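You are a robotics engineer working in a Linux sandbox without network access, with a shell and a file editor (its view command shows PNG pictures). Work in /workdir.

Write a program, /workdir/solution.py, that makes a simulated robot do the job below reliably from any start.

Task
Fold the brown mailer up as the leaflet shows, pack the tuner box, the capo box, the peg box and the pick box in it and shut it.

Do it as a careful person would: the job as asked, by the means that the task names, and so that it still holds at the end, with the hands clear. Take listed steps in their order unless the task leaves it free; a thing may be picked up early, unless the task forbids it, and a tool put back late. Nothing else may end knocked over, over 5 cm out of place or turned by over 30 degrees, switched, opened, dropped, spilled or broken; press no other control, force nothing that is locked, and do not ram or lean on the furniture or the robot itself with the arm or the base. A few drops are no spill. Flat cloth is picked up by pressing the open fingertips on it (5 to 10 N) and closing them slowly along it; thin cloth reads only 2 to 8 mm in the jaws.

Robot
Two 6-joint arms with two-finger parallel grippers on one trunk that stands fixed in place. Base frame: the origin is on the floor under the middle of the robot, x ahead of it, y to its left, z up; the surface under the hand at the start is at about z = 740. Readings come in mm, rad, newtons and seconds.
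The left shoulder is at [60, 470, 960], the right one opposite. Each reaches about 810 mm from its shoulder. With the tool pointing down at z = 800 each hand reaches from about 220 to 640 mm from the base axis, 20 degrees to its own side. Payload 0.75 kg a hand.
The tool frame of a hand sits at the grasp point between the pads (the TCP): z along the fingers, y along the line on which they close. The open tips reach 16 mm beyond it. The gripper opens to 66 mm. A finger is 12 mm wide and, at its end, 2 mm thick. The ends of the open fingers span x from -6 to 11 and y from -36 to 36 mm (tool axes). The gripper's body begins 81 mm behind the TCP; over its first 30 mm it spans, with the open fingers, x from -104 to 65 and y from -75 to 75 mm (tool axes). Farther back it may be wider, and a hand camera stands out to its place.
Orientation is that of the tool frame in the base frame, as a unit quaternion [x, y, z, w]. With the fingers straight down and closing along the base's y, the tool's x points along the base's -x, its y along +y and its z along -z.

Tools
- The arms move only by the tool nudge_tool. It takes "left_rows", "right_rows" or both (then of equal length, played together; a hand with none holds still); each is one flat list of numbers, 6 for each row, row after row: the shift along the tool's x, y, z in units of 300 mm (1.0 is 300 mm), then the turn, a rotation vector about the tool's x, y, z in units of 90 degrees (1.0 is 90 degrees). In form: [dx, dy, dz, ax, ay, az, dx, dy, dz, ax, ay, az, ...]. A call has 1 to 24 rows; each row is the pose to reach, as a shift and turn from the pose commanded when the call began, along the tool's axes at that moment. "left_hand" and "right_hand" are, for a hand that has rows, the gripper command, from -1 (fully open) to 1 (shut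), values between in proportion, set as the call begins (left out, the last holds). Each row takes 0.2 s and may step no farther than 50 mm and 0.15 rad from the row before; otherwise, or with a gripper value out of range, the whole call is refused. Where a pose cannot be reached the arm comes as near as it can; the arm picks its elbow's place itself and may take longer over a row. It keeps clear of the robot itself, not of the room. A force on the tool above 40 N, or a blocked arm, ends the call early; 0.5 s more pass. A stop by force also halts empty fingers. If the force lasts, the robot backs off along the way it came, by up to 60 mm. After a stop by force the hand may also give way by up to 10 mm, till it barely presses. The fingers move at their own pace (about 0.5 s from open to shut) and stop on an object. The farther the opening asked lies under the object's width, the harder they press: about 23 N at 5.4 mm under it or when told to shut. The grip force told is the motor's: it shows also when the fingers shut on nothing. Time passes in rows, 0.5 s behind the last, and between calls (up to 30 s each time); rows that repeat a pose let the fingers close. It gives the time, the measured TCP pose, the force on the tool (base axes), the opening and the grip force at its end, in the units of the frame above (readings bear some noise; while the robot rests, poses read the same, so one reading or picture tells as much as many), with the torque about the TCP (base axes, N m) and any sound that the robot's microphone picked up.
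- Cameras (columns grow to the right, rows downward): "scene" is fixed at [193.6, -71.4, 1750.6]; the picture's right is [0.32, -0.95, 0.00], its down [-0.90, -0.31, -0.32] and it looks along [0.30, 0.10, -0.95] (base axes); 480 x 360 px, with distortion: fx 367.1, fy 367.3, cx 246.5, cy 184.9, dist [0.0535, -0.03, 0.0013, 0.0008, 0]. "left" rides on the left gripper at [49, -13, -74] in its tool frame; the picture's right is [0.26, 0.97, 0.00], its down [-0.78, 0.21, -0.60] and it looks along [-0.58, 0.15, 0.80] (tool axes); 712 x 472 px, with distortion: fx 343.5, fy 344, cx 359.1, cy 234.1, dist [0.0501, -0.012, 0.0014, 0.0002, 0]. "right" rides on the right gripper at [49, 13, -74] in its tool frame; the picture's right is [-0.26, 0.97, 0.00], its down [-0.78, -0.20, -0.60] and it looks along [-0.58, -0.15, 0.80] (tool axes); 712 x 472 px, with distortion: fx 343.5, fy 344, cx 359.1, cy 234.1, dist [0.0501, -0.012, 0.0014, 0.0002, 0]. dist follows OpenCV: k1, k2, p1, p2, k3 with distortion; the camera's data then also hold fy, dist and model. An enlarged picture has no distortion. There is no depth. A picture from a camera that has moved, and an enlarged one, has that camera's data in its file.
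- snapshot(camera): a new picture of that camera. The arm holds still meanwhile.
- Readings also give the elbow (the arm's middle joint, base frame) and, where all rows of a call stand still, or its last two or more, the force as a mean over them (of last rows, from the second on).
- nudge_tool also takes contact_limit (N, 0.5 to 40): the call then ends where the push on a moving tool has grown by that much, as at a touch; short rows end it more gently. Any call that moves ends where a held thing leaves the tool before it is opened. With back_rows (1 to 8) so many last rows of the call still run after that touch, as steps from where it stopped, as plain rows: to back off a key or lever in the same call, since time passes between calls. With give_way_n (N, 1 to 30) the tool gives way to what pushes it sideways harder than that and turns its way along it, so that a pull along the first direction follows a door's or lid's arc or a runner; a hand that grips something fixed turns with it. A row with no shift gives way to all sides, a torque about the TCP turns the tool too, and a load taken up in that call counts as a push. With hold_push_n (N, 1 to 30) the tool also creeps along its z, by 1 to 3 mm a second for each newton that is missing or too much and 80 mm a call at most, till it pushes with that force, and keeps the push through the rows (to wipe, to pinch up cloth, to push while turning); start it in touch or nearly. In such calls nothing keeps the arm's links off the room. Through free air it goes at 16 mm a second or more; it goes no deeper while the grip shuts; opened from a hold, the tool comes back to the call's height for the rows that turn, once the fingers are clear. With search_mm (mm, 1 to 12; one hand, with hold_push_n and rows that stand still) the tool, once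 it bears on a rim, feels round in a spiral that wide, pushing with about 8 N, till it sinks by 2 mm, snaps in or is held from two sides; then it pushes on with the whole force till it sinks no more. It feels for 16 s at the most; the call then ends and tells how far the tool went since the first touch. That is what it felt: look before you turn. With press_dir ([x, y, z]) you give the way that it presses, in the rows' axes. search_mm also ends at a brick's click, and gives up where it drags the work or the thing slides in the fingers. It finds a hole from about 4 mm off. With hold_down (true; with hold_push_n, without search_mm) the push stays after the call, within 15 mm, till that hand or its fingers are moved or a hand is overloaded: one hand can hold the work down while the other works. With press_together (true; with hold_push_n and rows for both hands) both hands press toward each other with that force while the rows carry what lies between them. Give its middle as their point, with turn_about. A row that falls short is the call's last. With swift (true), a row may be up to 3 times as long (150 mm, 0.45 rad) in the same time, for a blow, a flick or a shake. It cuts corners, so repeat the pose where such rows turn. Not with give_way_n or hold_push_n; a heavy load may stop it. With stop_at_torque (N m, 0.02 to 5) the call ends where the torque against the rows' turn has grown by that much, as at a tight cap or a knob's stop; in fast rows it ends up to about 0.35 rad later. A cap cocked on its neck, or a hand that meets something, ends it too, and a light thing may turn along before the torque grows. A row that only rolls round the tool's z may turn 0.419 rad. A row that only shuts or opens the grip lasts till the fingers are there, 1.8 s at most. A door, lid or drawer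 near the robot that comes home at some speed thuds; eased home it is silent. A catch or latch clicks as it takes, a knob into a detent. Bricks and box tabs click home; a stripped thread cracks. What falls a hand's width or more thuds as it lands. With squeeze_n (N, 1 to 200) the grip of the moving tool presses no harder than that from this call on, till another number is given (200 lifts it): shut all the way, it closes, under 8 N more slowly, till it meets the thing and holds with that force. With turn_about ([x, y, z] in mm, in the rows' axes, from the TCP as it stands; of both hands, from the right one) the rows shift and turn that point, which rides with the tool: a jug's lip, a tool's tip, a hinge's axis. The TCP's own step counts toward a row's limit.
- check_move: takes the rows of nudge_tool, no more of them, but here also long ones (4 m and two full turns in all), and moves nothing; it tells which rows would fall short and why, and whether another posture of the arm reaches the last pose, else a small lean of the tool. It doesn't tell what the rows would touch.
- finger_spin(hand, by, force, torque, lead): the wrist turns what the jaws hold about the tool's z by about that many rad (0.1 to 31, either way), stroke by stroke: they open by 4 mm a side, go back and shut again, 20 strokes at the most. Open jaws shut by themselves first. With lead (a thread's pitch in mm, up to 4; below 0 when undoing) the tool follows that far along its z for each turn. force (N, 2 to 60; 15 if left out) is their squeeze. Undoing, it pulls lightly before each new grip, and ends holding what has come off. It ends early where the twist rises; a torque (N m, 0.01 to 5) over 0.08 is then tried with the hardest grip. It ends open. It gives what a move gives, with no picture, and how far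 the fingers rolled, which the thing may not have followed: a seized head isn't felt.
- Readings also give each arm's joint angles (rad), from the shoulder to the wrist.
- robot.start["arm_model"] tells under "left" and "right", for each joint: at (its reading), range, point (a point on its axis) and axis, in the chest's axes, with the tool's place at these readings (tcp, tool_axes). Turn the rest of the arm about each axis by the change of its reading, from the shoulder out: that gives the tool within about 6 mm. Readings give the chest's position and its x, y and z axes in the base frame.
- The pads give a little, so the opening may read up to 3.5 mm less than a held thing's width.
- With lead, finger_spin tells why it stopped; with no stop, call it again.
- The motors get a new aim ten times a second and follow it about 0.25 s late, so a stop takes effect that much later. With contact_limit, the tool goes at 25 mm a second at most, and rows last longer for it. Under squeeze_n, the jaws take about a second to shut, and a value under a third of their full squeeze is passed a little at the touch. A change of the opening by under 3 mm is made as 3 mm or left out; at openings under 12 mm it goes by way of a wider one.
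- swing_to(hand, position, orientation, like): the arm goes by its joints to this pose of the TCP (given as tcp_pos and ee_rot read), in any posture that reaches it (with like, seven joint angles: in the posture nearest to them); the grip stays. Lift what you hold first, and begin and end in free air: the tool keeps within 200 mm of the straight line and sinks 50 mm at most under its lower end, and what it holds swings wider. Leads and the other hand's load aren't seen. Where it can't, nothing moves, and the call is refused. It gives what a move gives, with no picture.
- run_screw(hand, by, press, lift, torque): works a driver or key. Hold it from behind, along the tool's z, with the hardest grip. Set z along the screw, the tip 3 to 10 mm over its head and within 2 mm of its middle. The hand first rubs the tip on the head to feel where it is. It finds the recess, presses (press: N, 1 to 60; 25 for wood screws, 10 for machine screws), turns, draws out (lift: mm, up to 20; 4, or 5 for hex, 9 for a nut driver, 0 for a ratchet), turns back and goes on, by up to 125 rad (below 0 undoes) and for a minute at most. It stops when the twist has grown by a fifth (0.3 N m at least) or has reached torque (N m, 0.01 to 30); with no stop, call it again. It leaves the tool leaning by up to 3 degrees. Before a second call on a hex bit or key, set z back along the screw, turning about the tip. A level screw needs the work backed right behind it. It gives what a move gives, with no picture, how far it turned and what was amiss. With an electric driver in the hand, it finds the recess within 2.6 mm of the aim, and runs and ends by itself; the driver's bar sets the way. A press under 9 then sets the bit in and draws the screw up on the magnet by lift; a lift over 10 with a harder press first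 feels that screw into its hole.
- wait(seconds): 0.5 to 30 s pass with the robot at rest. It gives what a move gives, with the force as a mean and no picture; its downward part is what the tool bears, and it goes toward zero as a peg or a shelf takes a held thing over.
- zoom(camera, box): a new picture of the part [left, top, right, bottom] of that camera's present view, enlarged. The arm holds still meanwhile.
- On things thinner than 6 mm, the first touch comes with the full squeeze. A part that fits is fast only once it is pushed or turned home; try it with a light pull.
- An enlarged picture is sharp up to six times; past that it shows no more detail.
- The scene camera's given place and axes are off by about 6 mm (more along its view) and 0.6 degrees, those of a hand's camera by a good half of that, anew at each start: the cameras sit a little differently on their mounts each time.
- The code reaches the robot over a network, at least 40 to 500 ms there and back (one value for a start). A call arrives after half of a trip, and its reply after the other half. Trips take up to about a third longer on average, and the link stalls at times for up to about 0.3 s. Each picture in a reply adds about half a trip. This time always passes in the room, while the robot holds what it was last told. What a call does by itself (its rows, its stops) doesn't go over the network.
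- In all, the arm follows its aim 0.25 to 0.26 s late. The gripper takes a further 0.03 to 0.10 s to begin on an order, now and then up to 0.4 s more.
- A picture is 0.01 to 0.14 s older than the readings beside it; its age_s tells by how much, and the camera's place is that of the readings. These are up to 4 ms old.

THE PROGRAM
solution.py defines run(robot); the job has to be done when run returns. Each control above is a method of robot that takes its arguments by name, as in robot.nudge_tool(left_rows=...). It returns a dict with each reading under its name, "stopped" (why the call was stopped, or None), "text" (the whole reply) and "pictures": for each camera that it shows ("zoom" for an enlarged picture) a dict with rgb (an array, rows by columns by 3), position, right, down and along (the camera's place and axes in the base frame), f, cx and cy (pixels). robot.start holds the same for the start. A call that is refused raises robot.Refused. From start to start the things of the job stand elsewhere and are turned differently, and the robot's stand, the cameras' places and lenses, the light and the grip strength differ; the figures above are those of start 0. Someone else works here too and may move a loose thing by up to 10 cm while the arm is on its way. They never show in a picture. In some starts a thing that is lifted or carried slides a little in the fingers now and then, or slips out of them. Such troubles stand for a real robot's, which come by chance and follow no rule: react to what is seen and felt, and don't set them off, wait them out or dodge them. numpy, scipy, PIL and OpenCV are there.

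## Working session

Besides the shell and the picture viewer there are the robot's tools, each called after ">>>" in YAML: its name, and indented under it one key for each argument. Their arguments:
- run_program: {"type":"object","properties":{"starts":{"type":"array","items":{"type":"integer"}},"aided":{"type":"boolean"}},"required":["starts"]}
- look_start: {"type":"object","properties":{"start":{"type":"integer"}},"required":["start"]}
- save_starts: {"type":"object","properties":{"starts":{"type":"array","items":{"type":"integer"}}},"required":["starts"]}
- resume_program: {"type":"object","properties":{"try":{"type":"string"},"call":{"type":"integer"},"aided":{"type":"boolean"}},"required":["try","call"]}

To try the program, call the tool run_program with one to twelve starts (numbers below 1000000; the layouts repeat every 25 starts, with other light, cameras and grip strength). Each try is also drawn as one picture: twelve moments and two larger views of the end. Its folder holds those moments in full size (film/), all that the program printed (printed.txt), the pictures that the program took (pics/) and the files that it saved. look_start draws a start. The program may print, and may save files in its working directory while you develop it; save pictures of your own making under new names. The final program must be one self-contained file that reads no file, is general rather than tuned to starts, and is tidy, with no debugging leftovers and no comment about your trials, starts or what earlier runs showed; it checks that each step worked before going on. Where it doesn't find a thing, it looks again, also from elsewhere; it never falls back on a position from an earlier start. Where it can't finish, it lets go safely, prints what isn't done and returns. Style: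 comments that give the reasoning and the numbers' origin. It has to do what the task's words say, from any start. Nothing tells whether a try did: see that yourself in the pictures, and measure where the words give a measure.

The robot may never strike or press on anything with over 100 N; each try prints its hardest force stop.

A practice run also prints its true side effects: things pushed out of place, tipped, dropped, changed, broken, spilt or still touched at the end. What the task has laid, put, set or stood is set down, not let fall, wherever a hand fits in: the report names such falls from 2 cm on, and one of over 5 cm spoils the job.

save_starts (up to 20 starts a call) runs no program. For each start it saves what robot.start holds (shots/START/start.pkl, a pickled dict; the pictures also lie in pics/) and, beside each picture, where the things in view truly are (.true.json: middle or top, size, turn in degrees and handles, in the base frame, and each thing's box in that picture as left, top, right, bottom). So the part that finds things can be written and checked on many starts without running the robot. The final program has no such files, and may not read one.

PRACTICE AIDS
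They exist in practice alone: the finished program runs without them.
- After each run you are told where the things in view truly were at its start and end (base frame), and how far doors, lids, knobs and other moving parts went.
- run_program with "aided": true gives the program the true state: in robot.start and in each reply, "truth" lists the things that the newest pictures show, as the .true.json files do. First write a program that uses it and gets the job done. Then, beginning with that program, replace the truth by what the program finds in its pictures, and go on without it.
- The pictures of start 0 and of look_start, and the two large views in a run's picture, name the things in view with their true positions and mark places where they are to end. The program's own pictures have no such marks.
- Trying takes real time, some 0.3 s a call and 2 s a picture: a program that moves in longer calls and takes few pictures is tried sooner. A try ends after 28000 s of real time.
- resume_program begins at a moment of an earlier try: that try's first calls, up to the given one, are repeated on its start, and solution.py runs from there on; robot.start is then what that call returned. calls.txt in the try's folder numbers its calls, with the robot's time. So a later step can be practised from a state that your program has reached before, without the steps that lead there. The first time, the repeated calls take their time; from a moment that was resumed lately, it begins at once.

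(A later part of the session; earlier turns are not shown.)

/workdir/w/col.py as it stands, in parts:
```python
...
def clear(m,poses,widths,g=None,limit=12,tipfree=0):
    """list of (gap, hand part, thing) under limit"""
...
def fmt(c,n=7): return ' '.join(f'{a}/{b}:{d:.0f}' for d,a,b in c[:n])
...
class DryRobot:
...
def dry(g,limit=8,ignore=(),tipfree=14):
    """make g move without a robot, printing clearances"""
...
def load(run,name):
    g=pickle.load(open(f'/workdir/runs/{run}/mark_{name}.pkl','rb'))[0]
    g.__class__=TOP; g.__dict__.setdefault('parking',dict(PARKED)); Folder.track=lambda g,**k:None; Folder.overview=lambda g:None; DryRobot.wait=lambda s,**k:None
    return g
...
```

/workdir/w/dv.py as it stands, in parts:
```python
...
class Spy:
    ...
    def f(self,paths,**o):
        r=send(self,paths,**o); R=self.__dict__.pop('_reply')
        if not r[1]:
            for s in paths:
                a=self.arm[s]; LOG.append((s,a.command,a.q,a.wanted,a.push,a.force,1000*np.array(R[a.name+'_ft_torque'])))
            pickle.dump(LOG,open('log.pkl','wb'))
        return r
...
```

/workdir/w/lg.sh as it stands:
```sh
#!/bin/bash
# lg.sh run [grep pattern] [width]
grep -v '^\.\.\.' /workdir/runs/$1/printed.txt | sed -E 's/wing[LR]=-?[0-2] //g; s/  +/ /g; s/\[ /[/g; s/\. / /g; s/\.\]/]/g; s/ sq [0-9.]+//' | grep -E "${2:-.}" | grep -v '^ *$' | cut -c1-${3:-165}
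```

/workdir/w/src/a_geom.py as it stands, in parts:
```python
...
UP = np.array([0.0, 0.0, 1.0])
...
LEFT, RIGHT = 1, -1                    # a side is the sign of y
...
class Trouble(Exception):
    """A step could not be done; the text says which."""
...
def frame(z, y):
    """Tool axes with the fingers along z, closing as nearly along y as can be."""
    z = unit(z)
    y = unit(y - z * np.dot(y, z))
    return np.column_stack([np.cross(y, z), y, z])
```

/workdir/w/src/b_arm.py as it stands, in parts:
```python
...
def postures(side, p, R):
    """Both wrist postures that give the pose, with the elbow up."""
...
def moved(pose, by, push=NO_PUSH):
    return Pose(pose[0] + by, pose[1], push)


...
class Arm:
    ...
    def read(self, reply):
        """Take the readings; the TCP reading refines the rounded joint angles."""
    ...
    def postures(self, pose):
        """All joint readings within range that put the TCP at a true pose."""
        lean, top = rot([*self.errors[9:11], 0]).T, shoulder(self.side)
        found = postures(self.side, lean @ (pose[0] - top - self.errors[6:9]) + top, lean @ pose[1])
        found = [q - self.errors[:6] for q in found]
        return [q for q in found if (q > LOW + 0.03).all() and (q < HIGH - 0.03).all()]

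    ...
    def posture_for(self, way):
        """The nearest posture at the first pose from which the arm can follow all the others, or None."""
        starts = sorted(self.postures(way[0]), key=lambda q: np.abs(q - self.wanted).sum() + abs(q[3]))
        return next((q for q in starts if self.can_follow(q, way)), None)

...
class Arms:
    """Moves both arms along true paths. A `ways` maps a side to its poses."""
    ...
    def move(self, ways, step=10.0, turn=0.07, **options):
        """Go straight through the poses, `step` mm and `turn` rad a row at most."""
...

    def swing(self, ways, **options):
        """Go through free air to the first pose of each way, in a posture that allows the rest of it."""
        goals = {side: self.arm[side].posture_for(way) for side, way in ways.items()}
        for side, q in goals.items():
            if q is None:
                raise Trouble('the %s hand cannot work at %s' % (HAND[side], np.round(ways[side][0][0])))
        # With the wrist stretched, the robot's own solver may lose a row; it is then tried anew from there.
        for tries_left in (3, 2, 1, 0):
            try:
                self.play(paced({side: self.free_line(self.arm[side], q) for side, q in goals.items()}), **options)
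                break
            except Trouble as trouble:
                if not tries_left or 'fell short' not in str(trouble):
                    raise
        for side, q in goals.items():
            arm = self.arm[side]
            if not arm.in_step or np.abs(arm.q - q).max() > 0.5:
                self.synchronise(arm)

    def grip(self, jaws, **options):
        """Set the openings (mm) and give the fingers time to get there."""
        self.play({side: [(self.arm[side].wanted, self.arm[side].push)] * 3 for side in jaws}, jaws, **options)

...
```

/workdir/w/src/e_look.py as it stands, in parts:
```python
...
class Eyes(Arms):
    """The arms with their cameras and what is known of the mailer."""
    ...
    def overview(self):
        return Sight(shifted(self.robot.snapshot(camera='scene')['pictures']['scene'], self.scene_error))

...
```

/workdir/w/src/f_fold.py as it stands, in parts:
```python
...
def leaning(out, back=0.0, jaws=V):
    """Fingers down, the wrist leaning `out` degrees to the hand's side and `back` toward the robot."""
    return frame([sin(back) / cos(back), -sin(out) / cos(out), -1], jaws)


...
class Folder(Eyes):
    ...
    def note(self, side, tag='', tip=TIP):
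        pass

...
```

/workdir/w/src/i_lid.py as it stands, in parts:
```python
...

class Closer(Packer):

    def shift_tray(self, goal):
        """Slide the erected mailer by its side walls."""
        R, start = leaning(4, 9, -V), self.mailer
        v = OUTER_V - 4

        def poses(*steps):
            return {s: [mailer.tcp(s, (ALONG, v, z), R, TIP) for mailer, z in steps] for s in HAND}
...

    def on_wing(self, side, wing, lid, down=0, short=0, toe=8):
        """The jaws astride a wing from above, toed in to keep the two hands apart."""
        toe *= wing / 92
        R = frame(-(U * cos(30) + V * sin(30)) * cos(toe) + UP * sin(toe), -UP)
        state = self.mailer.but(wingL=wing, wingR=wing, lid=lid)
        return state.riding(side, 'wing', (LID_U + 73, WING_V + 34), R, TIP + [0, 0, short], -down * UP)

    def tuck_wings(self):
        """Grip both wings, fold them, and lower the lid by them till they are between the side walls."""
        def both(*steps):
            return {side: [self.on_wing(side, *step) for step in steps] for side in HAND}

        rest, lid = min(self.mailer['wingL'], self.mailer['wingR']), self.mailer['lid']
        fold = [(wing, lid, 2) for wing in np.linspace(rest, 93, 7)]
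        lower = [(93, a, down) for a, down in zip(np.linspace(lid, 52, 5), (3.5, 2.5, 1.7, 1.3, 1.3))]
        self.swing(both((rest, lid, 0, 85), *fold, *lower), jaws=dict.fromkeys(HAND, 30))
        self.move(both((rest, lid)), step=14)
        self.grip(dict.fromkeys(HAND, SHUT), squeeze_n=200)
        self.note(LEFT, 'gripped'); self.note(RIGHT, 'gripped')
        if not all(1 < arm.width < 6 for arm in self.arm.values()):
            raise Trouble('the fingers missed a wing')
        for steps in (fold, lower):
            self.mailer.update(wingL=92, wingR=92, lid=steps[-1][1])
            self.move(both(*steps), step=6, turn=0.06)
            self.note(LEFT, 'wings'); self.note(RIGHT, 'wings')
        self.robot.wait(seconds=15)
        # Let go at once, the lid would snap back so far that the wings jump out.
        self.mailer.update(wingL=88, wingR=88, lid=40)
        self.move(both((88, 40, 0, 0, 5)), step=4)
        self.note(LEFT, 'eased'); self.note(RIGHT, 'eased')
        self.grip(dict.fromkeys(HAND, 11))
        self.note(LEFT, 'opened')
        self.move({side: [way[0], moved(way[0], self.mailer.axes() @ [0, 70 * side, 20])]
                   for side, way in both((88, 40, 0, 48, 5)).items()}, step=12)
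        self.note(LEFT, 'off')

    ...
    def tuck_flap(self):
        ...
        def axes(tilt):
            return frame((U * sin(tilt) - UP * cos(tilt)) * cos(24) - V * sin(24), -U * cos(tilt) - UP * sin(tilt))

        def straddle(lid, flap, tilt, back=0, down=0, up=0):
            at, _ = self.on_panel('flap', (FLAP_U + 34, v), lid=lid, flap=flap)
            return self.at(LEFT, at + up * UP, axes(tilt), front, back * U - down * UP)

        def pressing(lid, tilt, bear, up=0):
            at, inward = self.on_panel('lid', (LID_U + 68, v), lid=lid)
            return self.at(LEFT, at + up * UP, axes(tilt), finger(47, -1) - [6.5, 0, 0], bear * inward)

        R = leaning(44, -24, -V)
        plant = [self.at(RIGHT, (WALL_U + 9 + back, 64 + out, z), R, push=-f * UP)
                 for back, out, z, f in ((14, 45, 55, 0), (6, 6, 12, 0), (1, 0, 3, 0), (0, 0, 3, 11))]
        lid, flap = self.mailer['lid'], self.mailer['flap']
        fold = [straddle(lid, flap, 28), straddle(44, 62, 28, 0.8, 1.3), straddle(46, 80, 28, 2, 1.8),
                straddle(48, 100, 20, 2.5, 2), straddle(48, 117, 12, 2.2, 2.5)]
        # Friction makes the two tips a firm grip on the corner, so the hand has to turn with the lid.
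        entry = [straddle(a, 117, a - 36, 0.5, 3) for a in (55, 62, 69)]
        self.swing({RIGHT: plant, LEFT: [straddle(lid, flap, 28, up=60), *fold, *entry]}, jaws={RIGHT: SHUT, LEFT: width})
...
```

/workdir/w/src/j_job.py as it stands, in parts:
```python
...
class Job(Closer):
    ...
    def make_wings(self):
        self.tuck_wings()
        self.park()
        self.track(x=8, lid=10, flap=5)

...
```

```bash
cd /workdir; F='s/[a-z]+ear[LR]=[0-9]+ //g; s/(outer|top|inner|in|out)[LR]=[0-9]+ //g; s/[bf]E[LR]=(89|90) //g; s/front=8[89] //'; for s in 7 5; do echo == $s; w/lg.sh 077_start$s . 400 | awk '/## make_flap/{f=1} f' | grep -E '^[0-9]+ [a-z]' | sed -E "$F" | cut -c1-150; done; for s in 1 3; do echo == $s;  w/lg.sh 077_start$s . 400 | awk '/## make_flap/{f=1} f' | grep -E '^[0-9]+ [a-z]' | sed -E "$F" | cut -c1-150 | tail -6; done
```

```text
== 7
455 gripped l tip [55.3 115.6 132 ] lag [0.7 0.5 -0.7] F [1 -1 0] w 1.8 flap=48 @443,7,1
455 gripped r tip [56 -117 134.1] lag [-0 0.9 -2.8] F [0 -1 0] w 1.8 flap=48 @443,7,1
457 wings l tip [22.3 81 132.7] lag [-0.2 -0.7 -1.6] F [-3 4 4] w 2.8 flap=48 wingL=89 wingR=89 @444,6,2
457 wings r tip [20.5 -81.1 133.6] lag [1.5 0.8 -2.5] F [-4 -4 2] w 2.8 flap=48 wingL=89 wingR=89 @444,6,2
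458 wings l tip [-23 79.1 77.7] lag [1.4 1.2 0.1] F [-0 0 2] w 2.9 wingL=89 wingR=89 @446,6,2
458 wings r tip [-22.7 -82.8 75.7] lag [1.1 2.5 2.1] F [-2 0 2] w 2.5 wingL=89 wingR=89 @446,6,2
460 eased l tip [-17 81.2 92.7] lag [1.2 2.1 1 ] F [1 -1 0] w 2.5 wingL=88 wingR=88 @441,7,2 z747 tilt5
460 eased r tip [-18.3 -82.6 91.5] lag [2.5 -0.7 2.1] F [-1 4 -0] w 2.3 wingL=88 wingR=88 @441,7,2 z747 tilt5
461 opened l tip [-16 82.7 91.9] lag [0.2 0.6 1.7] F [0 -1 -2] w 11.6 wingL=82 wingR=81 @441,7,0
462 off l tip [-60.4 157.9 130.5] lag [0 0.2 0.3] F [1 -2 -3] w 11.4 wingL=81 wingR=81 @441,7,0
467 planted r tip [63.7 -67.4 2.7] lag [0.8 3.4 0.3] F [-4 1 18] w 0.0 back=90 flap=48 front=90 lid=28 wingR=81 @440,7,0
468 flap l tip [-30.4 -51.9 97.1] lag [-1.6 -2.1 1.3] F [-8 7 2] w 38.3 back=89 flap=144 front=90 lid=27 wingL=80 wingR=80 @452,13,-8 z745 tilt4
468 stop r tip [63.7 -67.4 2.7] lag [0.8 3.4 0.3] F [-1 1 18] w 0.0 back=89 flap=144 front=90 lid=27 wingL=80 wingR=80 @452,13,-8 z745 tilt4
469 flap l tip [-40.5 -51.6 55.5] lag [0 -2.4 8.5] F [4 -5 -1] w 38.4 back=89 flap=78 front=90 lid=20 wingR=64 @453,13,-7
469 stop r tip [65.3 -69.3 2.8] lag [-0.8 5.3 0.2] F [-1 -1 19] w 0.0 back=89 flap=78 front=90 lid=20 wingR=64 @453,13,-7
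470 in l tip [-23.4 -57 75.5] lag [12.6 3 6.1] F [-8 9 1] w 45.3 back=89 flap=101 lid=15 wingR=51 @454,11,-7 z745 tilt4
471 down l tip [-26.4 -54.4 53.4] lag [11.8 0.4 12.3] F [1 -4 3] w 45.4 back=89 flap=139 lid=18 wingR=51 @455,11,-7 z745 tilt4
472 off l tip [-36.2 -60.7 125 ] lag [1.6 0.8 3.3] F [-4 4 -3] w 45.4 back=89 flap=70 lid=18 wingR=51 @478,9,-6
== 5
410 gripped l tip [55.1 117.3 132.7] lag [0.4 -1.2 -1.4] F [-5 4 -0] w 2.0 flap=47 @445,-1,-1
410 gripped r tip [54.6 -115.8 132.7] lag [1 -0.3 -1.4] F [-3 -2 -0] w 2.0 flap=47 @445,-1,-1
412 wings l tip [20.2 79.8 132.6] lag [1.4 0.5 -1.7] F [-1 1 2] w 3.0 flap=47 lid=1 wingL=90 wingR=90 @446,-1,-1 z742 tilt1
412 wings r tip [22.3 -80.9 132.4] lag [-0.7 0.6 -1.6] F [-3 -4 2] w 3.0 flap=47 lid=1 wingL=90 wingR=90 @446,-1,-1 z742 tilt1
413 wings l tip [-22.7 82.8 73.2] lag [1.1 -2.5 4.7] F [-0 -1 0] w 2.9 wingL=88 wingR=89 @450,0,-1
413 wings r tip [-21.8 -79.5 75.4] lag [0.2 -0.9 2.5] F [1 0 2] w 3.1 wingL=88 wingR=89 @450,0,-1
415 eased l tip [-18.1 82.6 89.5] lag [2.3 0.7 4.2] F [1 -6 -1] w 2.5 wingL=88 wingR=88 @446,0,-1 z745 tilt4
415 eased r tip [-17 -80.8 91 ] lag [1.1 -2.5 2.7] F [1 1 1] w 2.6 wingL=88 wingR=88 @446,0,-1 z745 tilt4
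416 opened l tip [-17.4 84.2 89.3] lag [1.6 -0.9 4.3] F [0 1 -3] w 11.4 wingL=86 wingR=86 @446,0,-2
417 off l tip [-60.4 155.9 130.9] lag [-0 2.2 -0 ] F [1 -3 -5] w 11.4 wingL=86 wingR=86 @446,0,-2
422 planted r tip [65.6 -66.5 2.9] lag [-1.1 2.5 0.1] F [1 2 19] w 0.0 back=91 flap=47 front=90 lid=33 wingR=86 @446,0,-2
423 flap l tip [-32.6 -53.8 99.8] lag [0.6 -0.2 -1.4] F [-7 5 2] w 38.4 back=90 flap=118 front=90 lid=46 wingR=88 @447,0,-2
423 stop r tip [65.7 -66.5 2.8] lag [-1.2 2.5 0.2] F [6 3 19] w 0.0 back=90 flap=118 front=90 lid=46 wingR=88 @447,0,-2
424 flap l tip [-41.8 -54.2 62.6] lag [1.3 0.2 1.5] F [2 -4 3] w 38.9 back=91 flap=118 front=90 lid=68 wingR=88 @447,0,-2
424 stop r tip [65.7 -66.6 2.8] lag [-1.2 2.6 0.2] F [5 4 19] w 0.0 back=91 flap=118 front=90 lid=68 wingR=88 @447,0,-2
425 in l tip [-14.5 -53.2 79.3] lag [3.7 -0.8 2.3] F [-2 4 2] w 45.2 back=91 flap=102 front=90 lid=72 wingR=88 @446,0,-2
426 down l tip [-19.3 -51.7 57.5] lag [4.7 -2.3 8.2] F [-3 4 2] w 45.1 back=91 flap=90 lid=90 wingR=89 @446,0,-2
427 off l tip [-34.8 -57.8 123.1] lag [0.2 -2.1 5.2] F [-5 5 -3] w 44.9 back=91 flap=90 lid=90 wingR=89 @446,0,-2
== 1
423 wings l tip [-22.7 80.8 76.2] lag [1.1 -0.5 1.6] F [0 2 3] w 3.0 wingL=90 wingR=89 @450,-3,0
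423 wings r tip [-23.1 -80.7 75 ] lag [1.5 0.4 2.8] F [-0 -2 1] w 3.0 wingL=90 wingR=89 @450,-3,0
425 eased l tip [-17 81.8 91.4] lag [1.1 1.5 2.3] F [1 -2 -0] w 2.6 wingL=87 wingR=87 @449,-4,0 z743 tilt2
425 eased r tip [-17.2 -82.4 90.4] lag [1.3 -0.9 3.2] F [1 3 1] w 2.5 wingL=87 wingR=87 @449,-4,0 z743 tilt2
426 opened l tip [-16.8 82.3 91.5] lag [0.9 1 2.1] F [0 -1 -2] w 10.6 wingL=87 wingR=87 @446,-2,3
427 off l tip [-60 159.2 128.7] lag [-0.4 -1 2.2] F [1 -1 -2] w 10.6 wingL=87 wingR=87 @446,-1,4
== 3
420 wings l tip [-19.6 81.2 77.4] lag [-2 -0.9 0.5] F [-0 -0 3] w 2.6 wingL=90 wingR=88 @446,-5,-2
420 wings r tip [-24.1 -81.3 76 ] lag [2.5 1 1.9] F [-0 -1 2] w 2.9 wingL=90 wingR=88 @446,-5,-2
422 eased l tip [-16.5 82.8 91.9] lag [0.6 0.4 1.7] F [0 -1 -1] w 2.3 wingL=87 wingR=87 @444,-6,-1 z743 tilt2
422 eased r tip [-17.2 -82.8 91.2] lag [1.4 -0.4 2.5] F [-1 0 -0] w 2.3 wingL=87 wingR=87 @444,-6,-1 z743 tilt2
423 opened l tip [-16.5 83 91.9] lag [0.7 0.3 1.7] F [2 -3 -1] w 11.4 wingL=84 wingR=82 @444,-5,0
424 off l tip [-58.8 157.4 128.8] lag [-1.6 0.7 2 ] F [1 -1 -2] w 11.4 wingL=84 wingR=82 @444,-5,0
```

```bash
cd /workdir/w; cat > t2.py <<'E'
from col import *
for run in ('077_start1','077_start3','077_start5'):
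  g=load(run,'make_wings'); print(run,g.arm[RIGHT].errors[:6]*57)
  for out,back in ((44,-24),(44,-18),(48,-20),(52,-20),(40,-18),(50,-14)):
    R = leaning(out, back, -V)
    plant = [g.at(RIGHT, (WALL_U + 9 + b, 64 + o, z), R) for b, o, z in ((14, 45, 55), (6, 6, 12), (0, 0, 3))]
    print(out,back,[np.round(postures(RIGHT,*p[:2])[0],2)[[1,2,3,4,5]].tolist() if postures(RIGHT,*p[:2]) else None for p in plant[::2]], g.arm[RIGHT].posture_for(plant) is not None, fmt(clear(g.mailer.but(lid=30),{RIGHT:plant[-1]},{RIGHT:0},None,10,14),3))
E
python t2.py
```

```text
077_start1 [ 0.3  0.   0.  -0.4  0.9 -0.6]
44 -24 [[1.14, 0.72, 0.82, 1.44, -2.83], [1.28, 0.62, 0.84, 1.36, -2.81]] False Rf+/outerR:-3 Rf+/backearR:-2 Rf+/back:-2
44 -18 [[1.04, 0.91, 0.83, 1.3, -2.96], [1.17, 0.84, 0.86, 1.21, -2.95]] True Rf+/outerR:-5 Rf+/back:-4 Rf+/backearR:-4
48 -20 [[1.06, 0.92, 0.91, 1.31, -2.99], [1.19, 0.84, 0.94, 1.22, -2.98]] True Rf+/outerR:-5 Rf+/backearR:-4 Rf+/back:-3
52 -20 [[1.05, 0.97, 0.99, 1.28, -3.06], [1.18, 0.9, 1.03, 1.19, -3.06]] True Rf+/outerR:-5 Rbar/table:-5 Rf+/backearR:-4
40 -18 [[1.06, 0.84, 0.76, 1.34, -2.9], [1.19, 0.76, 0.78, 1.25, -2.88]] True Rf+/outerR:-4 Rf+/back:-3 Rf+/backearR:-3
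50 -14 [[0.99, 1.07, 0.98, 1.19, 3.13], [1.11, 1.01, 1.02, 1.09, 3.11]] True Rf+/outerR:-7 Rf-/outerR:-6 Rf+/backearR:-5
077_start3 [-1.3 -0.2 -0.2  5.5 -0.8  0.4]
44 -24 [[1.06, 0.89, 0.84, 1.35, -2.86], [1.2, 0.79, 0.87, 1.26, -2.84]] False Rf+/outerR:-3 Rf+/backearR:-2 Rf+/back:-2
44 -18 [[0.98, 1.04, 0.86, 1.21, -2.98], [1.11, 0.95, 0.9, 1.13, -2.97]] True Rf+/outerR:-5 Rf+/back:-4 Rf+/backearR:-4
48 -20 [[0.99, 1.05, 0.94, 1.23, -3.01], [1.13, 0.97, 0.98, 1.14, -3.01]] True Rf+/outerR:-5 Rf+/backearR:-4 Rf+/back:-3
52 -20 [[0.99, 1.1, 1.02, 1.2, -3.09], [1.12, 1.02, 1.07, 1.12, -3.09]] True Rf+/outerR:-5 Rbar/table:-5 Rf+/backearR:-4
40 -18 [[0.99, 0.98, 0.78, 1.25, -2.91], [1.13, 0.89, 0.81, 1.16, -2.89]] True Rf+/outerR:-4 Rf+/back:-3 Rf+/backearR:-3
50 -14 [[0.94, 1.19, 1.02, 1.11, 3.1], [1.07, 1.11, 1.07, 1.02, 3.09]] True Rf+/outerR:-7 Rf-/outerR:-6 Rf+/backearR:-5
077_start5 [-1.4  0.  -0.   4.2  0.6  4.1]
44 -24 [[1.02, 0.97, 0.86, 1.29, -2.87], [1.16, 0.86, 0.89, 1.21, -2.84]] True Rf+/outerR:-3 Rf+/backearR:-2 Rf+/back:-2
44 -18 [[0.95, 1.11, 0.88, 1.16, -2.98], [1.09, 1.01, 0.92, 1.08, -2.97]] True Rf+/outerR:-5 Rf+/back:-4 Rf+/backearR:-4
48 -20 [[0.96, 1.12, 0.96, 1.18, -3.02], [1.1, 1.03, 1.0, 1.09, -3.02]] True Rf+/outerR:-5 Rf+/backearR:-4 Rf+/back:-3
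52 -20 [[0.96, 1.17, 1.05, 1.16, -3.1], [1.1, 1.08, 1.1, 1.07, -3.11]] True Rf+/outerR:-5 Rbar/table:-5 Rf+/backearR:-4
40 -18 [[0.96, 1.05, 0.8, 1.2, -2.91], [1.1, 0.95, 0.83, 1.11, -2.89]] True Rf+/outerR:-4 Rf+/back:-3 Rf+/backearR:-3
50 -14 [[0.91, 1.25, 1.04, 1.06, 3.09], [1.04, 1.16, 1.1, 0.98, 3.08]] True Rf+/outerR:-7 Rf-/outerR:-6 Rf+/backearR:-5
```

```bash
cd /workdir/w; python - <<'E'
p='src/i_lid.py'; s=open(p).read()
old=s[s.index("        rest, lid = min(self.mailer['wingL']"):s.index("            self.move(both(*steps), step=6, turn=0.06)")]
new='''        def lowering(wing, last):
            angles = np.linspace(lid, last, 6)
            return [(wing, a, down) for a, down in zip(angles, np.interp(angles, (0, 13, 26, 40), (3.5, 2.5, 1.7, 1.3)))]

        rest, lid = min(self.mailer['wingL'], self.mailer['wingR']), self.mailer['lid']
        crease = lowering(0, 74)
        lift = [(0, a, 0) for a in np.linspace(74, 0, 7)]
        fold = [(wing, 0, 2) for wing in np.linspace(rest, 93, 7)]
        lower = lowering(93, 52)
        self.swing(both((rest, lid, 0, 85), *crease, *lift, *fold, *lower), jaws=dict.fromkeys(HAND, 30))
        self.move(both((rest, lid)), step=14)
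        self.grip(dict.fromkeys(HAND, SHUT), squeeze_n=200)
        self.note(LEFT, 'gripped'); self.note(RIGHT, 'gripped')
        if not all(1 < arm.width < 6 for arm in self.arm.values()):
            raise Trouble('the fingers missed a wing')
        for steps in (crease, lift, fold, lower):
            self.mailer.update(wingL=steps[-1][0], wingR=steps[-1][0], lid=steps[-1][1])
'''
s=s.replace(old,new)
s=s.replace("""            self.note(LEFT, 'wings'); self.note(RIGHT, 'wings')
        self.robot.wait(seconds=15)""","""            self.note(LEFT, 'wings'); self.note(RIGHT, 'wings')
            if steps is crease:
                self.robot.wait(seconds=8); self.overview(); self.note(LEFT, 'waited')""")
s=s.replace("self.mailer.update(wingL=88, wingR=88, lid=40)\n        self.move(both((88, 40, 0, 0, 5)), step=4)","self.mailer.update(wingL=88, wingR=88, lid=44)\n        self.move(both((88, 44, 0.5, 0, 5)), step=4)")
s=s.replace("both((88, 40, 0, 48, 5))","both((88, 44, 0, 48, 5))")
open(p,'w').write(s)
E
cat >> col.py <<'E'

def margins(g,steps):
    """least distance to a joint limit, least |q4|, over these steps, without a robot"""
    g.robot=DryRobot(); rec={}
    def play(self,paths,jaws=None,**o):
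        for s,w in (jaws or {}).items(): self.arm[s].width=w or 2.0
        import inspect; f=[f.function for f in inspect.stack()[:5]]
        for s,p in paths.items():
            Q=np.array([q for q,_ in p]); self.arm[s].q=self.arm[s].wanted=Q[-1]; self.arm[s].push=p[-1][1]
            if 'swing' in f: continue
            d=np.minimum(Q-LOW,HIGH-Q).min(0); d[2]=min(d[2],Q[:,2].min()-.25); r=rec.setdefault(TAG[s],[9,0,9])
            if d.min()<r[0]: r[:2]=round(float(d.min()),2),int(d.argmin())
            r[2]=round(float(min(r[2],np.abs(Q[:,4]).min())),2)
    Arms.play=play; Folder.note=lambda *a,**k:None; Eyes.free_line=Arms.free_line; out=[]
    for a in g.arm.values(): a.in_step=True
    for s in steps:
        rec={}
        try: getattr(g,s)(); out.append(f'{s}:'+' '.join(f'{k}{v[0]:.2f}(q{v[1]})w{v[2]:.2f}' for k,v in rec.items()))
        except Trouble as e: out.append(f'{s}: FAIL {e}')
    return ' | '.join(out)
E
cat > t2.py <<'E'
from col import *
for x,y,yaw in ((445,0,0),(430,0,0),(415,0,0),(400,0,0),(430,-20,0),(415,-20,0)):
  for run in ('077_start1','077_start3'):
    g=load(run,'place_for_lid'); g.mailer.update(x=x,y=y,yaw=yaw); print(x,y,yaw,margins(g,['make_flap','make_wings','shut']))
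E
python t2.py; cat > t1.py <<'E'
from col import *
g=dry(load('077_start7','make_flap')); g.shut_width=2; g.mailer.update(x=430); g.make_wings()
E
python t1.py
```

```text
445 0 0 make_flap:L0.49(q1)w0.47 | make_wings: FAIL the left hand cannot work at [504. 164. 960.] | shut: FAIL the right hand cannot work at [ 526. -120.  807.]
445 0 0 make_flap:L0.49(q1)w0.44 | make_wings: FAIL the left hand cannot work at [504. 164. 960.] | shut: FAIL the right hand cannot work at [ 526. -120.  807.]
430 0 0 make_flap:L0.51(q1)w0.46 | make_wings: FAIL the left hand cannot work at [489. 164. 960.] | shut: FAIL the left hand cannot work at [ 475.  -51. 1012.]
430 0 0 make_flap:L0.50(q1)w0.44 | make_wings: FAIL the left hand cannot work at [489. 164. 960.] | shut: FAIL the left hand cannot work at [ 475.  -51. 1012.]
415 0 0 make_flap:L0.53(q1)w0.45 | make_wings: FAIL the left hand cannot work at [474. 164. 960.] | shut: FAIL the left hand cannot work at [ 460.  -51. 1012.]
415 0 0 make_flap:L0.52(q1)w0.43 | make_wings: FAIL the left hand cannot work at [474. 164. 960.] | shut: FAIL the left hand cannot work at [ 460.  -51. 1012.]
400 0 0 make_flap:L0.54(q4)w0.45 | make_wings: FAIL the left hand cannot reach [407. 122. 870.] | shut: FAIL the left hand cannot work at [335. -51. 897.]
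400 0 0 make_flap:L0.54(q1)w0.42 | make_wings: FAIL the left hand cannot reach [407. 122. 870.] | shut: FAIL the left hand cannot work at [335. -51. 897.]
430 -20 0 make_flap:L0.49(q1)w0.42 | make_wings: FAIL the right hand cannot work at [ 489. -184.  960.] | shut: FAIL the left hand cannot work at [ 475.  -71. 1012.]
430 -20 0 make_flap:L0.48(q1)w0.40 | make_wings: FAIL the right hand cannot work at [ 489. -184.  960.] | shut: FAIL the left hand cannot work at [ 475.  -71. 1012.]
415 -20 0 make_flap:L0.51(q1)w0.42 | make_wings: FAIL the right hand cannot work at [ 474. -184.  960.] | shut: FAIL the left hand cannot work at [ 460.  -71. 1012.]
415 -20 0 make_flap:L0.50(q1)w0.39 | make_wings: FAIL the right hand cannot work at [ 474. -184.  960.] | shut: FAIL the left hand cannot work at [ 460.  -71. 1012.]Traceback (most recent call last):
  File "/workdir/w/t1.py", line 2, in <module>
    g=dry(load('077_start7','make_flap')); g.shut_width=2; g.mailer.update(x=430); g.make_wings()
                                                                                   ~~~~~~~~~~~~^^
  File "/workdir/w/src/j_job.py", line 80, in make_wings
    self.tuck_wings()
    ~~~~~~~~~~~~~~~^^
  File "/workdir/w/src/i_lid.py", line 70, in tuck_wings
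    self.swing(both((rest, lid, 0, 85), *crease, *lift, *fold, *lower), jaws=dict.fromkeys(HAND, 30))
    ~~~~~~~~~~^^^^^^^^^^^^^^^^^^^^^^^^^^^^^^^^^^^^^^^^^^^^^^^^^^^^^^^^^^^^^^^^^^^^^^^^^^^^^^^^^^^^^^^
  File "/workdir/w/src/b_arm.py", line 300, in swing
    raise Trouble('the %s hand cannot work at %s' % (HAND[side], np.round(ways[side][0][0])))
a_geom.Trouble: the left hand cannot work at [485. 166. 960.]
```

```bash
cd /workdir/w; cat > t2.py <<'E'
from col import *
np.set_printoptions(precision=2)
g=load('077_start3','place_for_lid'); g.mailer.update(x=445,y=0,yaw=0,flap=48)
for wing in (0,20,35):
  print('wing',wing)
  for lid in (0,20,40,52,64,74):
    p=g.on_wing(LEFT,wing,lid); q=postures(LEFT,*p[:2])[0]
    print('  ',lid,q,fmt(clear(g.mailer.but(lid=lid,wingL=wing,wingR=wing),{LEFT:p,RIGHT:g.on_wing(RIGHT,wing,lid)},{LEFT:2,RIGHT:2},None,10,45),4))
E
python t2.py
```

```text
wing 0
   0 [ 0.51  0.65  1.28  0.54  1.03 -1.3 ] 
   20 [ 0.61  0.44  1.7   0.54  0.5  -1.47] 
   40 [0.73 0.37 2.01 3.01 0.07 2.25] 
   52 [ 0.81  0.41  2.13 -2.79  0.41  1.72] 
   64 [ 0.87  0.52  2.2  -2.74  0.77  1.65] 
   74 [ 0.91  0.65  2.21 -2.73  1.05  1.61] 
wing 20
   0 [ 0.56  0.54  1.47  0.49  0.8  -0.95] 
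   20 [ 0.68  0.39  1.84  0.46  0.26 -1.05] 
   40 [ 0.8   0.4   2.09 -2.68  0.32  2.02] 
   52 [ 0.88  0.49  2.18 -2.68  0.68  1.99] 
   64 [ 0.93  0.64  2.2  -2.68  1.02  1.96] 
   74 [ 0.96  0.79  2.17 -2.67  1.28  1.93] Lbar/table:1 Rbar/table:1
wing 35
   0 [ 0.62  0.49  1.56  0.38  0.66 -0.6 ] 
   20 [ 0.74  0.38  1.9  -0.19  0.13 -0.13] 
   40 [ 0.88  0.44  2.12 -2.51  0.5   2.14] 
   52 [ 0.94  0.56  2.17 -2.56  0.85  2.18] 
   64 [ 0.99  0.73  2.16 -2.58  1.17  2.18] 
   74 [ 1.    0.89  2.1  -2.59  1.42  2.16] Lbar/table:-11 Rbar/table:-11 Lcam/table:1 Rcam/table:1
```

```bash
cd /workdir/w; python - <<'E'
p='src/i_lid.py'; s=open(p).read()
s=s.replace("def on_wing(self, side, wing, lid, down=0, short=0, toe=8):","def on_wing(self, side, wing, lid, down=0, short=0, toe=8, slant=30):")
s=s.replace("R = frame(-(U * cos(30) + V * sin(30)) * cos(toe) + UP * sin(toe), -UP)","R = frame(-(U * cos(slant) + V * sin(slant)) * cos(toe) + UP * sin(toe), -UP)")
open(p,'w').write(s)
E
cat > t2.py <<'E'
from col import *
np.set_printoptions(precision=2)
g=load('077_start3','place_for_lid'); g.mailer.update(x=435,y=0,yaw=0,flap=48)
for wing,slant in ((0,5),(0,12),(0,52),(0,62),(93,30)):
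  print('wing',wing,slant)
  for lid in (0,20,30,40,52,74):
    p=g.on_wing(LEFT,wing,lid,slant=slant); q=postures(LEFT,*p[:2])[0]
    print('  ',lid,q,fmt(clear(g.mailer.but(lid=lid,wingL=wing,wingR=wing),{LEFT:p,RIGHT:g.on_wing(RIGHT,wing,lid,slant=slant)},{LEFT:2,RIGHT:2},None,10,45),4))
E
python t2.py
```

```text
wing 0 5
   0 [ 0.66  0.79  0.93  0.08  1.39 -0.92] 
   20 [ 0.79  0.52  1.45 -0.22  0.88 -0.68] 
   30 [ 0.86  0.46  1.64 -0.5   0.69 -0.4 ] 
   40 [ 0.93  0.44  1.79 -0.92  0.6   0.03] 
   52 [ 1.02  0.48  1.91 -1.44  0.67  0.59] 
   74 [ 1.14  0.7   1.98 -1.92  1.08  1.15] 
wing 0 12
   0 [ 0.62  0.72  1.06  0.19  1.26 -1.  ] 
   20 [ 0.74  0.48  1.55 -0.09  0.73 -0.81] 
   30 [ 0.82  0.42  1.73 -0.42  0.53 -0.5 ] 
   40 [ 0.89  0.4   1.87 -0.99  0.43  0.08] 
   52 [ 0.98  0.44  2.   -1.68  0.54  0.78] 
   74 [ 1.1   0.67  2.07 -2.12  1.05  1.28] 
wing 0 52
   0 [ 0.4   0.61  1.54  1.12  0.94 -1.85] 
   20 [ 0.47  0.47  1.85  1.48  0.66 -2.45] 
   30 [ 0.51  0.44  1.99  1.81  0.59 -2.89] 
   40 [0.55 0.44 2.09 2.19 0.61 2.9 ] 
   52 [0.6  0.49 2.19 2.56 0.76 2.41] 
   74 [0.67 0.69 2.25 2.87 1.2  1.86] 
wing 0 62
   0 [ 0.36  0.65  1.59  1.36  1.01 -2.07] 
   20 [ 0.41  0.54  1.86  1.66  0.85 -2.66] 
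   30 [ 0.44  0.52  1.97  1.87  0.82 -3.01] 
   40 [0.47 0.52 2.06 2.09 0.85 2.91] 
   52 [0.51 0.56 2.14 2.32 0.95 2.52] 
   74 [0.56 0.73 2.19 2.57 1.25 1.95] 
wing 93 30
   0 [ 0.89  0.52  1.51 -0.47  0.75  1.19] Lf-/flap:2 Rf+/flap:2
   20 [ 1.04  0.5   1.78 -1.28  0.66  2.03] Lf-/flap:2 Rf+/flap:2
   30 [ 1.11  0.56  1.86 -1.61  0.79  2.38] Lf-/flap:2 Rf+/flap:2
   40 [ 1.16  0.66  1.89 -1.81  0.98  2.61] Lf-/flap:2 Rf+/flap:2
   52 [ 1.2   0.81  1.87 -1.95  1.23  2.78] Lmotor/deck:-7 Rmotor/deck:-7 Lf-/flap:2 Rf+/flap:2
   74 [ 1.2   1.16  1.67 -2.1   1.65  2.88] Lcam/table:-41 Rcam/table:-41 Lmotor/table:-37 Rmotor/table:-37
```

```bash
cd /workdir/w; python - <<'E'
p='src/i_lid.py'; s=open(p).read()
s=s.replace("toe=8, slant=30):","toe=8):")
s=s.replace("""        toe *= wing / 92
""","""        toe, slant = toe * wing / 92, np.interp(wing, (0, 45), (8, 30))
""")
s=s.replace("R = leaning(44, -24, -V)","R = leaning(45, -22, -V)")
open(p,'w').write(s)
E
cat > t2.py <<'E'
from col import *
for x,y,yaw in ((445,0,0),(445,-20,0),(445,-40,0),(445,-30,5),(445,-30,-5),(452,-30,4)):
  for run in ('077_start1','077_start5'):
    g=load(run,'place_for_lid'); g.mailer.update(x=x,y=y,yaw=yaw); print(x,y,yaw,margins(g,['make_flap','make_wings','shut']))
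E
python t2.py; sed -i 's/x=430/x=445,y=-30/' t1.py; python t1.py
```

```text
445 0 0 make_flap:L0.49(q1)w0.47 | make_wings:L0.24(q5)w0.48 R0.26(q5)w0.50 | shut:R0.05(q1)w1.19 L0.06(q5)w0.39
445 0 0 make_flap:L0.49(q1)w0.43 | make_wings:L0.25(q5)w0.52 R0.36(q5)w0.51 | shut:R0.05(q1)w1.19 L0.07(q5)w0.43
445 -20 0 make_flap:L0.47(q1)w0.43 | make_wings:L0.29(q5)w0.52 R0.21(q5)w0.46 | shut:R0.09(q1)w1.18 L0.09(q5)w0.44
445 -20 0 make_flap:L0.47(q1)w0.39 | make_wings:L0.30(q5)w0.55 R0.30(q5)w0.48 | shut:R0.09(q1)w1.21 L0.11(q5)w0.48
445 -40 0 make_flap:L0.45(q1)w0.39 | make_wings:L0.15(q2)w0.56 R0.16(q5)w0.43 | shut:R0.05(q5)w1.18 L0.13(q1)w0.50
445 -40 0 make_flap:L0.44(q1)w0.36 | make_wings: FAIL the left hand cannot work at [505.  88. 972.] | shut: FAIL the left hand cannot work at [ 490.  -91. 1012.]
445 -30 5 make_flap:L0.47(q1)w0.33 | make_wings:L0.33(q1)w0.55 R0.12(q5)w0.36 | shut: FAIL the right hand cannot work at [ 536. -142.  807.]
445 -30 5 make_flap:L0.47(q1)w0.30 | make_wings:L0.33(q1)w0.59 R0.21(q5)w0.38 | shut: FAIL the right hand cannot work at [ 536. -142.  807.]
445 -30 -5 make_flap:L0.43(q1)w0.49 | make_wings: FAIL the left hand cannot work at [515.  92. 972.] | shut: FAIL the left hand cannot work at [ 485.  -85. 1012.]
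445 -30 -5 make_flap:L0.42(q1)w0.45 | make_wings: FAIL the left hand cannot work at [515.  92. 972.] | shut: FAIL the left hand cannot work at [ 485.  -85. 1012.]
452 -30 4 make_flap:L0.46(q1)w0.35 | make_wings:L0.33(q1)w0.56 R0.14(q5)w0.37 | shut: FAIL the right hand cannot work at [ 541. -144.  807.]
452 -30 4 make_flap:L0.46(q1)w0.31 | make_wings:L0.33(q1)w0.60 R0.23(q5)w0.39 | shut: FAIL the right hand cannot work at [ 541. -144.  807.]
tuck_wings:70 n=15    
tuck_wings:71 n=7    
tuck_wings:72 n=3 Rf+/wingR:1@0 Rf-/wingR:1@0 Lf+/wingL:1@0 Lf-/wingL:1@0   
tuck_wings:78 n=26 Rf+/wingR:-4@24 Lf-/wingL:-4@24 Rf-/wingR:1@25 Lf+/wingL:1@25   
tuck_wings:78 n=25 Rf-/wingR:-3@22 Lf+/wingL:-3@22 Rf+/wingR:1@24 Lf-/wingL:1@24   
tuck_wings:78 n=31 Lf-/wingL:-5@28 Rf+/wingR:-5@28 Rf+/flap:-1@30 Lf-/flap:-1@30 Rf-/wingR:3@30 Lf+/wingL:3@30   
tuck_wings:78 n=16 Rf+/flap:-13@10 Lf-/flap:-13@10 Lf-/lid:-7@6 Rf+/lid:-7@6 Rf+/wingR:-1@15 Lf-/wingL:-1@15   
tuck_wings:84 n=4 Lf-/wingL:-0@3 Rf+/wingR:-0@3 Lf+/wingL:-0@0 Rf-/wingR:-0@0 Lf-/flap:1@3 Rf+/flap:1@3   
tuck_wings:86 n=3 Lf-/flap:0@0 Rf+/flap:0@0 Lf-/wingL:4@0 Rf+/wingR:4@0 Rf-/wingR:6@0 Lf+/wingL:6@0   
tuck_wings:88 n=12 Lf-/flap:4@0 Rf+/flap:4@0   
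make_wings:81 n=20    
```

```bash
cd /workdir/w; python - <<'E'
p='src/i_lid.py'; s=open(p).read()
s=s.replace("both((rest, lid, 0, 85), *crease","both((rest, lid, 0, 50), *crease")
s=s.replace("""        R = leaning(45, -22, -V)
        plant = [self.at(RIGHT, (WALL_U + 9 + back, 64 + out, z), R, push=-f * UP)
                 for back, out, z, f in ((14, 45, 55, 0), (6, 6, 12, 0), (1, 0, 3, 0), (0, 0, 3, 11))]
""","""        def planted(lean):
            return [self.at(RIGHT, (WALL_U + 9 + back, 64 + out, z), leaning(45, lean, 0.25 * U - V), push=-f * UP)
                    for back, out, z, f in ((14, 45, 55, 0), (6, 6, 12, 0), (1, 0, 3, 0), (0, 0, 3, 11))]

        plant = self.first_in_reach(RIGHT, map(planted, (-24, -21, -18, -14)))
""")
open(p,'w').write(s)
p='src/b_arm.py'; s=open(p).read()
s=s.replace('''    def swing(self, ways''','''    def first_in_reach(self, side, ways):
        for way in ways:
            if self.arm[side].posture_for(way) is not None:
                break
        return way

    def swing(self, ways''')
open(p,'w').write(s)
E
sed -i 's/^FOR_LID = .*/FOR_LID = dict(x=445.0, y=-15.0, yaw=0.0)/' src/j_job.py
cat > t2.py <<'E'
from col import *
np.set_printoptions(precision=2)
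g=load('077_start1','make_wings'); g.mailer.update(x=445,y=-15,yaw=0,lid=42,flap=47)
mv=Arms.move
def move(self,ways,**o):
    for s,w in ways.items(): print(TAG[s],[np.round(postures(s,*p[:2])[0],2).tolist() for p in (w[0],w[-1])])
    mv(self,ways,**o)
Arms.move=move
print(margins(g,['shut']))
Arms.move=mv
for x,y,yaw in ((445,-15,5),(445,-15,-5),(453,-7,5),(453,-23,-5),(437,-23,5),(437,-7,-5)):
  for run in ('077_start1','077_start5'):
    g=load(run,'place_for_lid'); g.mailer.update(x=x,y=y,yaw=yaw); print(x,y,yaw,margins(g,['make_flap','make_wings','shut']))
E
python t2.py
```

```text
R [[0.43, 1.16, 0.85, 0.88, 1.27, -2.6], [0.45, 1.17, 0.86, 0.89, 1.25, -2.62]]
L [[1.05, 0.68, 1.15, -0.26, 0.71, 2.66], [1.05, 0.68, 1.15, -0.26, 0.71, 2.66]]
L [[1.05, 0.69, 1.17, -0.27, 0.68, 2.67], [0.94, 0.88, 0.91, 0.11, 0.89, 2.42]]
L [[0.98, 0.83, 1.06, -0.03, 0.72, 2.5], [1.06, 0.8, 1.27, -0.55, 0.47, 2.93]]
L [[1.02, 0.82, 1.16, -0.13, 0.61, 2.59], [0.93, 0.93, 0.88, 0.24, 0.96, 2.38]]
L [[0.91, 0.98, 0.81, 0.29, 1.04, 2.37], [0.91, 0.98, 0.83, 0.3, 1.01, 2.37]]
L [[0.91, 0.98, 0.83, 0.3, 1.01, 2.37], [0.91, 0.92, 0.74, 0.28, 1.15, 2.41]]
R [[0.45, 1.17, 0.86, 0.89, 1.25, -2.62], [0.36, 1.03, 0.95, 0.86, 1.34, -2.63]]
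shut:R0.06(q1)w1.23 L0.08(q5)w0.43
445 -15 5 make_flap:L0.49(q1)w0.36 | make_wings:L0.35(q5)w0.53 R0.16(q5)w0.38 | shut: FAIL the left hand cannot work at [410. -69. 961.]
445 -15 5 make_flap:L0.49(q1)w0.32 | make_wings:L0.35(q1)w0.56 R0.25(q5)w0.40 | shut: FAIL the left hand cannot work at [410. -69. 961.]
445 -15 -5 make_flap:L0.46(q1)w0.52 | make_wings:L0.21(q5)w0.42 R0.29(q5)w0.50 | shut:R0.14(q1)w1.11 L0.24(q5)w0.36
445 -15 -5 make_flap:L0.45(q1)w0.48 | make_wings:L0.22(q5)w0.46 R0.38(q5)w0.52 | shut:R0.14(q1)w1.11 L0.24(q1)w0.40
453 -7 5 make_flap:L0.49(q1)w0.38 | make_wings:L0.33(q5)w0.53 R0.18(q5)w0.39 | shut: FAIL the left hand cannot work at [418. -61. 961.]
453 -7 5 make_flap:L0.49(q1)w0.34 | make_wings:L0.34(q5)w0.56 R0.28(q5)w0.41 | shut: FAIL the left hand cannot work at [418. -61. 961.]
453 -23 -5 make_flap:L0.42(q1)w0.51 | make_wings: FAIL the left hand cannot work at [522.  94. 937.] | shut: FAIL the left hand cannot work at [ 493.  -78. 1012.]
453 -23 -5 make_flap:L0.41(q1)w0.47 | make_wings: FAIL the left hand cannot work at [522.  94. 937.] | shut: FAIL the left hand cannot work at [ 493.  -78. 1012.]
437 -23 5 make_flap:L0.49(q1)w0.34 | make_wings:L0.35(q1)w0.53 R0.13(q5)w0.38 | shut: FAIL the left hand cannot work at [402. -77. 961.]
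437 -23 5 make_flap:L0.49(q1)w0.31 | make_wings:L0.34(q1)w0.56 R0.23(q5)w0.39 | shut: FAIL the left hand cannot work at [402. -77. 961.]
437 -7 -5 make_flap:L0.48(q1)w0.53 | make_wings:L0.19(q5)w0.41 R0.30(q5)w0.50 | shut:R0.16(q1)w1.09 L0.19(q5)w0.34
437 -7 -5 make_flap:L0.48(q1)w0.49 | make_wings:L0.19(q5)w0.45 R0.39(q1)w0.51 | shut:R0.15(q1)w1.09 L0.20(q5)w0.38
```

```bash
cd /workdir/w; python - <<'E'
p='src/i_lid.py'; s=open(p).read()
s=s.replace("""        self.swing(both((rest, lid, 0, 50), *crease, *lift, *fold, *lower), jaws=dict.fromkeys(HAND, 30))
""","""        self.swing({side: [moved(way[0], self.mailer.axes() @ [0, 45 * side, 25]), *way]
                    for side, way in both((rest, lid), *crease, *lift, *fold, *lower).items()}, jaws=dict.fromkeys(HAND, 30))
""")
s=s.replace("* cos(24) - V * sin(24)","* cos(LEAN[0]) - V * sin(LEAN[0])").replace("class Closer","LEAN=[24]\nclass Closer")
open(p,'w').write(s)
E
cat > t2.py <<'E'
from col import *
import i_lid
for lean in (12,18,24,32):
 i_lid.LEAN[0]=lean
 for x,y,yaw in ((445,-15,4),(453,-23,-6),(437,-7,4)):
  for run in ('077_start1','077_start5'):
    g=load(run,'place_for_lid'); g.mailer.update(x=x,y=y,yaw=yaw); print(lean,x,y,yaw,margins(g,['make_flap','make_wings','shut']).split('|',1)[1])
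E
python t2.py
```

```text
12 445 -15 4  make_wings:L0.33(q5)w0.53 R0.17(q5)w0.40 | shut: FAIL the left hand cannot reach [417. -72. 837.]
12 445 -15 4  make_wings:L0.34(q5)w0.57 R0.26(q5)w0.42 | shut: FAIL the left hand cannot work at [409. -72. 961.]
12 453 -23 -6  make_wings:L0.20(q1)w0.41 R0.28(q5)w0.50 | shut: FAIL the left hand cannot work at [407. -73. 961.]
12 453 -23 -6  make_wings:L0.14(q2)w0.45 R0.38(q5)w0.51 | shut: FAIL the left hand cannot work at [407. -73. 961.]
12 437 -7 4  make_wings:L0.31(q5)w0.51 R0.19(q5)w0.42 | shut: FAIL the left hand cannot work at [401. -64. 961.]
12 437 -7 4  make_wings:L0.32(q5)w0.54 R0.28(q5)w0.44 | shut: FAIL the left hand cannot reach [408. -64. 834.]
18 445 -15 4  make_wings:L0.33(q5)w0.53 R0.17(q5)w0.40 | shut: FAIL the left hand cannot work at [409. -71. 961.]
18 445 -15 4  make_wings:L0.34(q5)w0.57 R0.26(q5)w0.42 | shut: FAIL the left hand cannot work at [409. -71. 961.]
18 453 -23 -6  make_wings:L0.20(q1)w0.41 R0.28(q5)w0.50 | shut: FAIL the left hand cannot reach [413. -72. 876.]
18 453 -23 -6  make_wings:L0.14(q2)w0.45 R0.38(q5)w0.51 | shut: FAIL the left hand cannot reach [415. -72. 832.]
18 437 -7 4  make_wings:L0.31(q5)w0.51 R0.19(q5)w0.42 | shut: FAIL the left hand cannot work at [401. -63. 961.]
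18 437 -7 4  make_wings:L0.32(q5)w0.54 R0.28(q5)w0.44 | shut: FAIL the left hand cannot work at [401. -63. 961.]
24 445 -15 4  make_wings:L0.33(q5)w0.53 R0.17(q5)w0.40 | shut: FAIL the left hand cannot work at [409. -69. 961.]
24 445 -15 4  make_wings:L0.34(q5)w0.57 R0.26(q5)w0.42 | shut: FAIL the left hand cannot work at [409. -69. 961.]
24 453 -23 -6  make_wings:L0.20(q1)w0.41 R0.28(q5)w0.50 | shut:R0.14(q1)w1.11 L0.19(q1)w0.38
24 453 -23 -6  make_wings:L0.14(q2)w0.45 R0.38(q5)w0.51 | shut:R0.14(q1)w1.12 L0.17(q1)w0.42
24 437 -7 4  make_wings:L0.31(q5)w0.51 R0.19(q5)w0.42 | shut: FAIL the left hand cannot work at [401. -61. 961.]
24 437 -7 4  make_wings:L0.32(q5)w0.54 R0.28(q5)w0.44 | shut: FAIL the left hand cannot work at [401. -61. 961.]
32 445 -15 4  make_wings:L0.33(q5)w0.53 R0.17(q5)w0.40 | shut: FAIL the left hand cannot work at [409. -67. 960.]
32 445 -15 4  make_wings:L0.34(q5)w0.57 R0.26(q5)w0.42 | shut: FAIL the left hand cannot work at [409. -67. 960.]
32 453 -23 -6  make_wings:L0.20(q1)w0.41 R0.28(q5)w0.50 | shut:R0.14(q1)w1.11 L0.27(q1)w0.18
32 453 -23 -6  make_wings:L0.14(q2)w0.45 R0.38(q5)w0.51 | shut:R0.14(q1)w1.12 L0.26(q1)w0.22
32 437 -7 4  make_wings:L0.31(q5)w0.51 R0.19(q5)w0.42 | shut: FAIL the left hand cannot work at [401. -59. 960.]
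32 437 -7 4  make_wings:L0.32(q5)w0.54 R0.28(q5)w0.44 | shut: FAIL the left hand cannot work at [401. -59. 960.]
```

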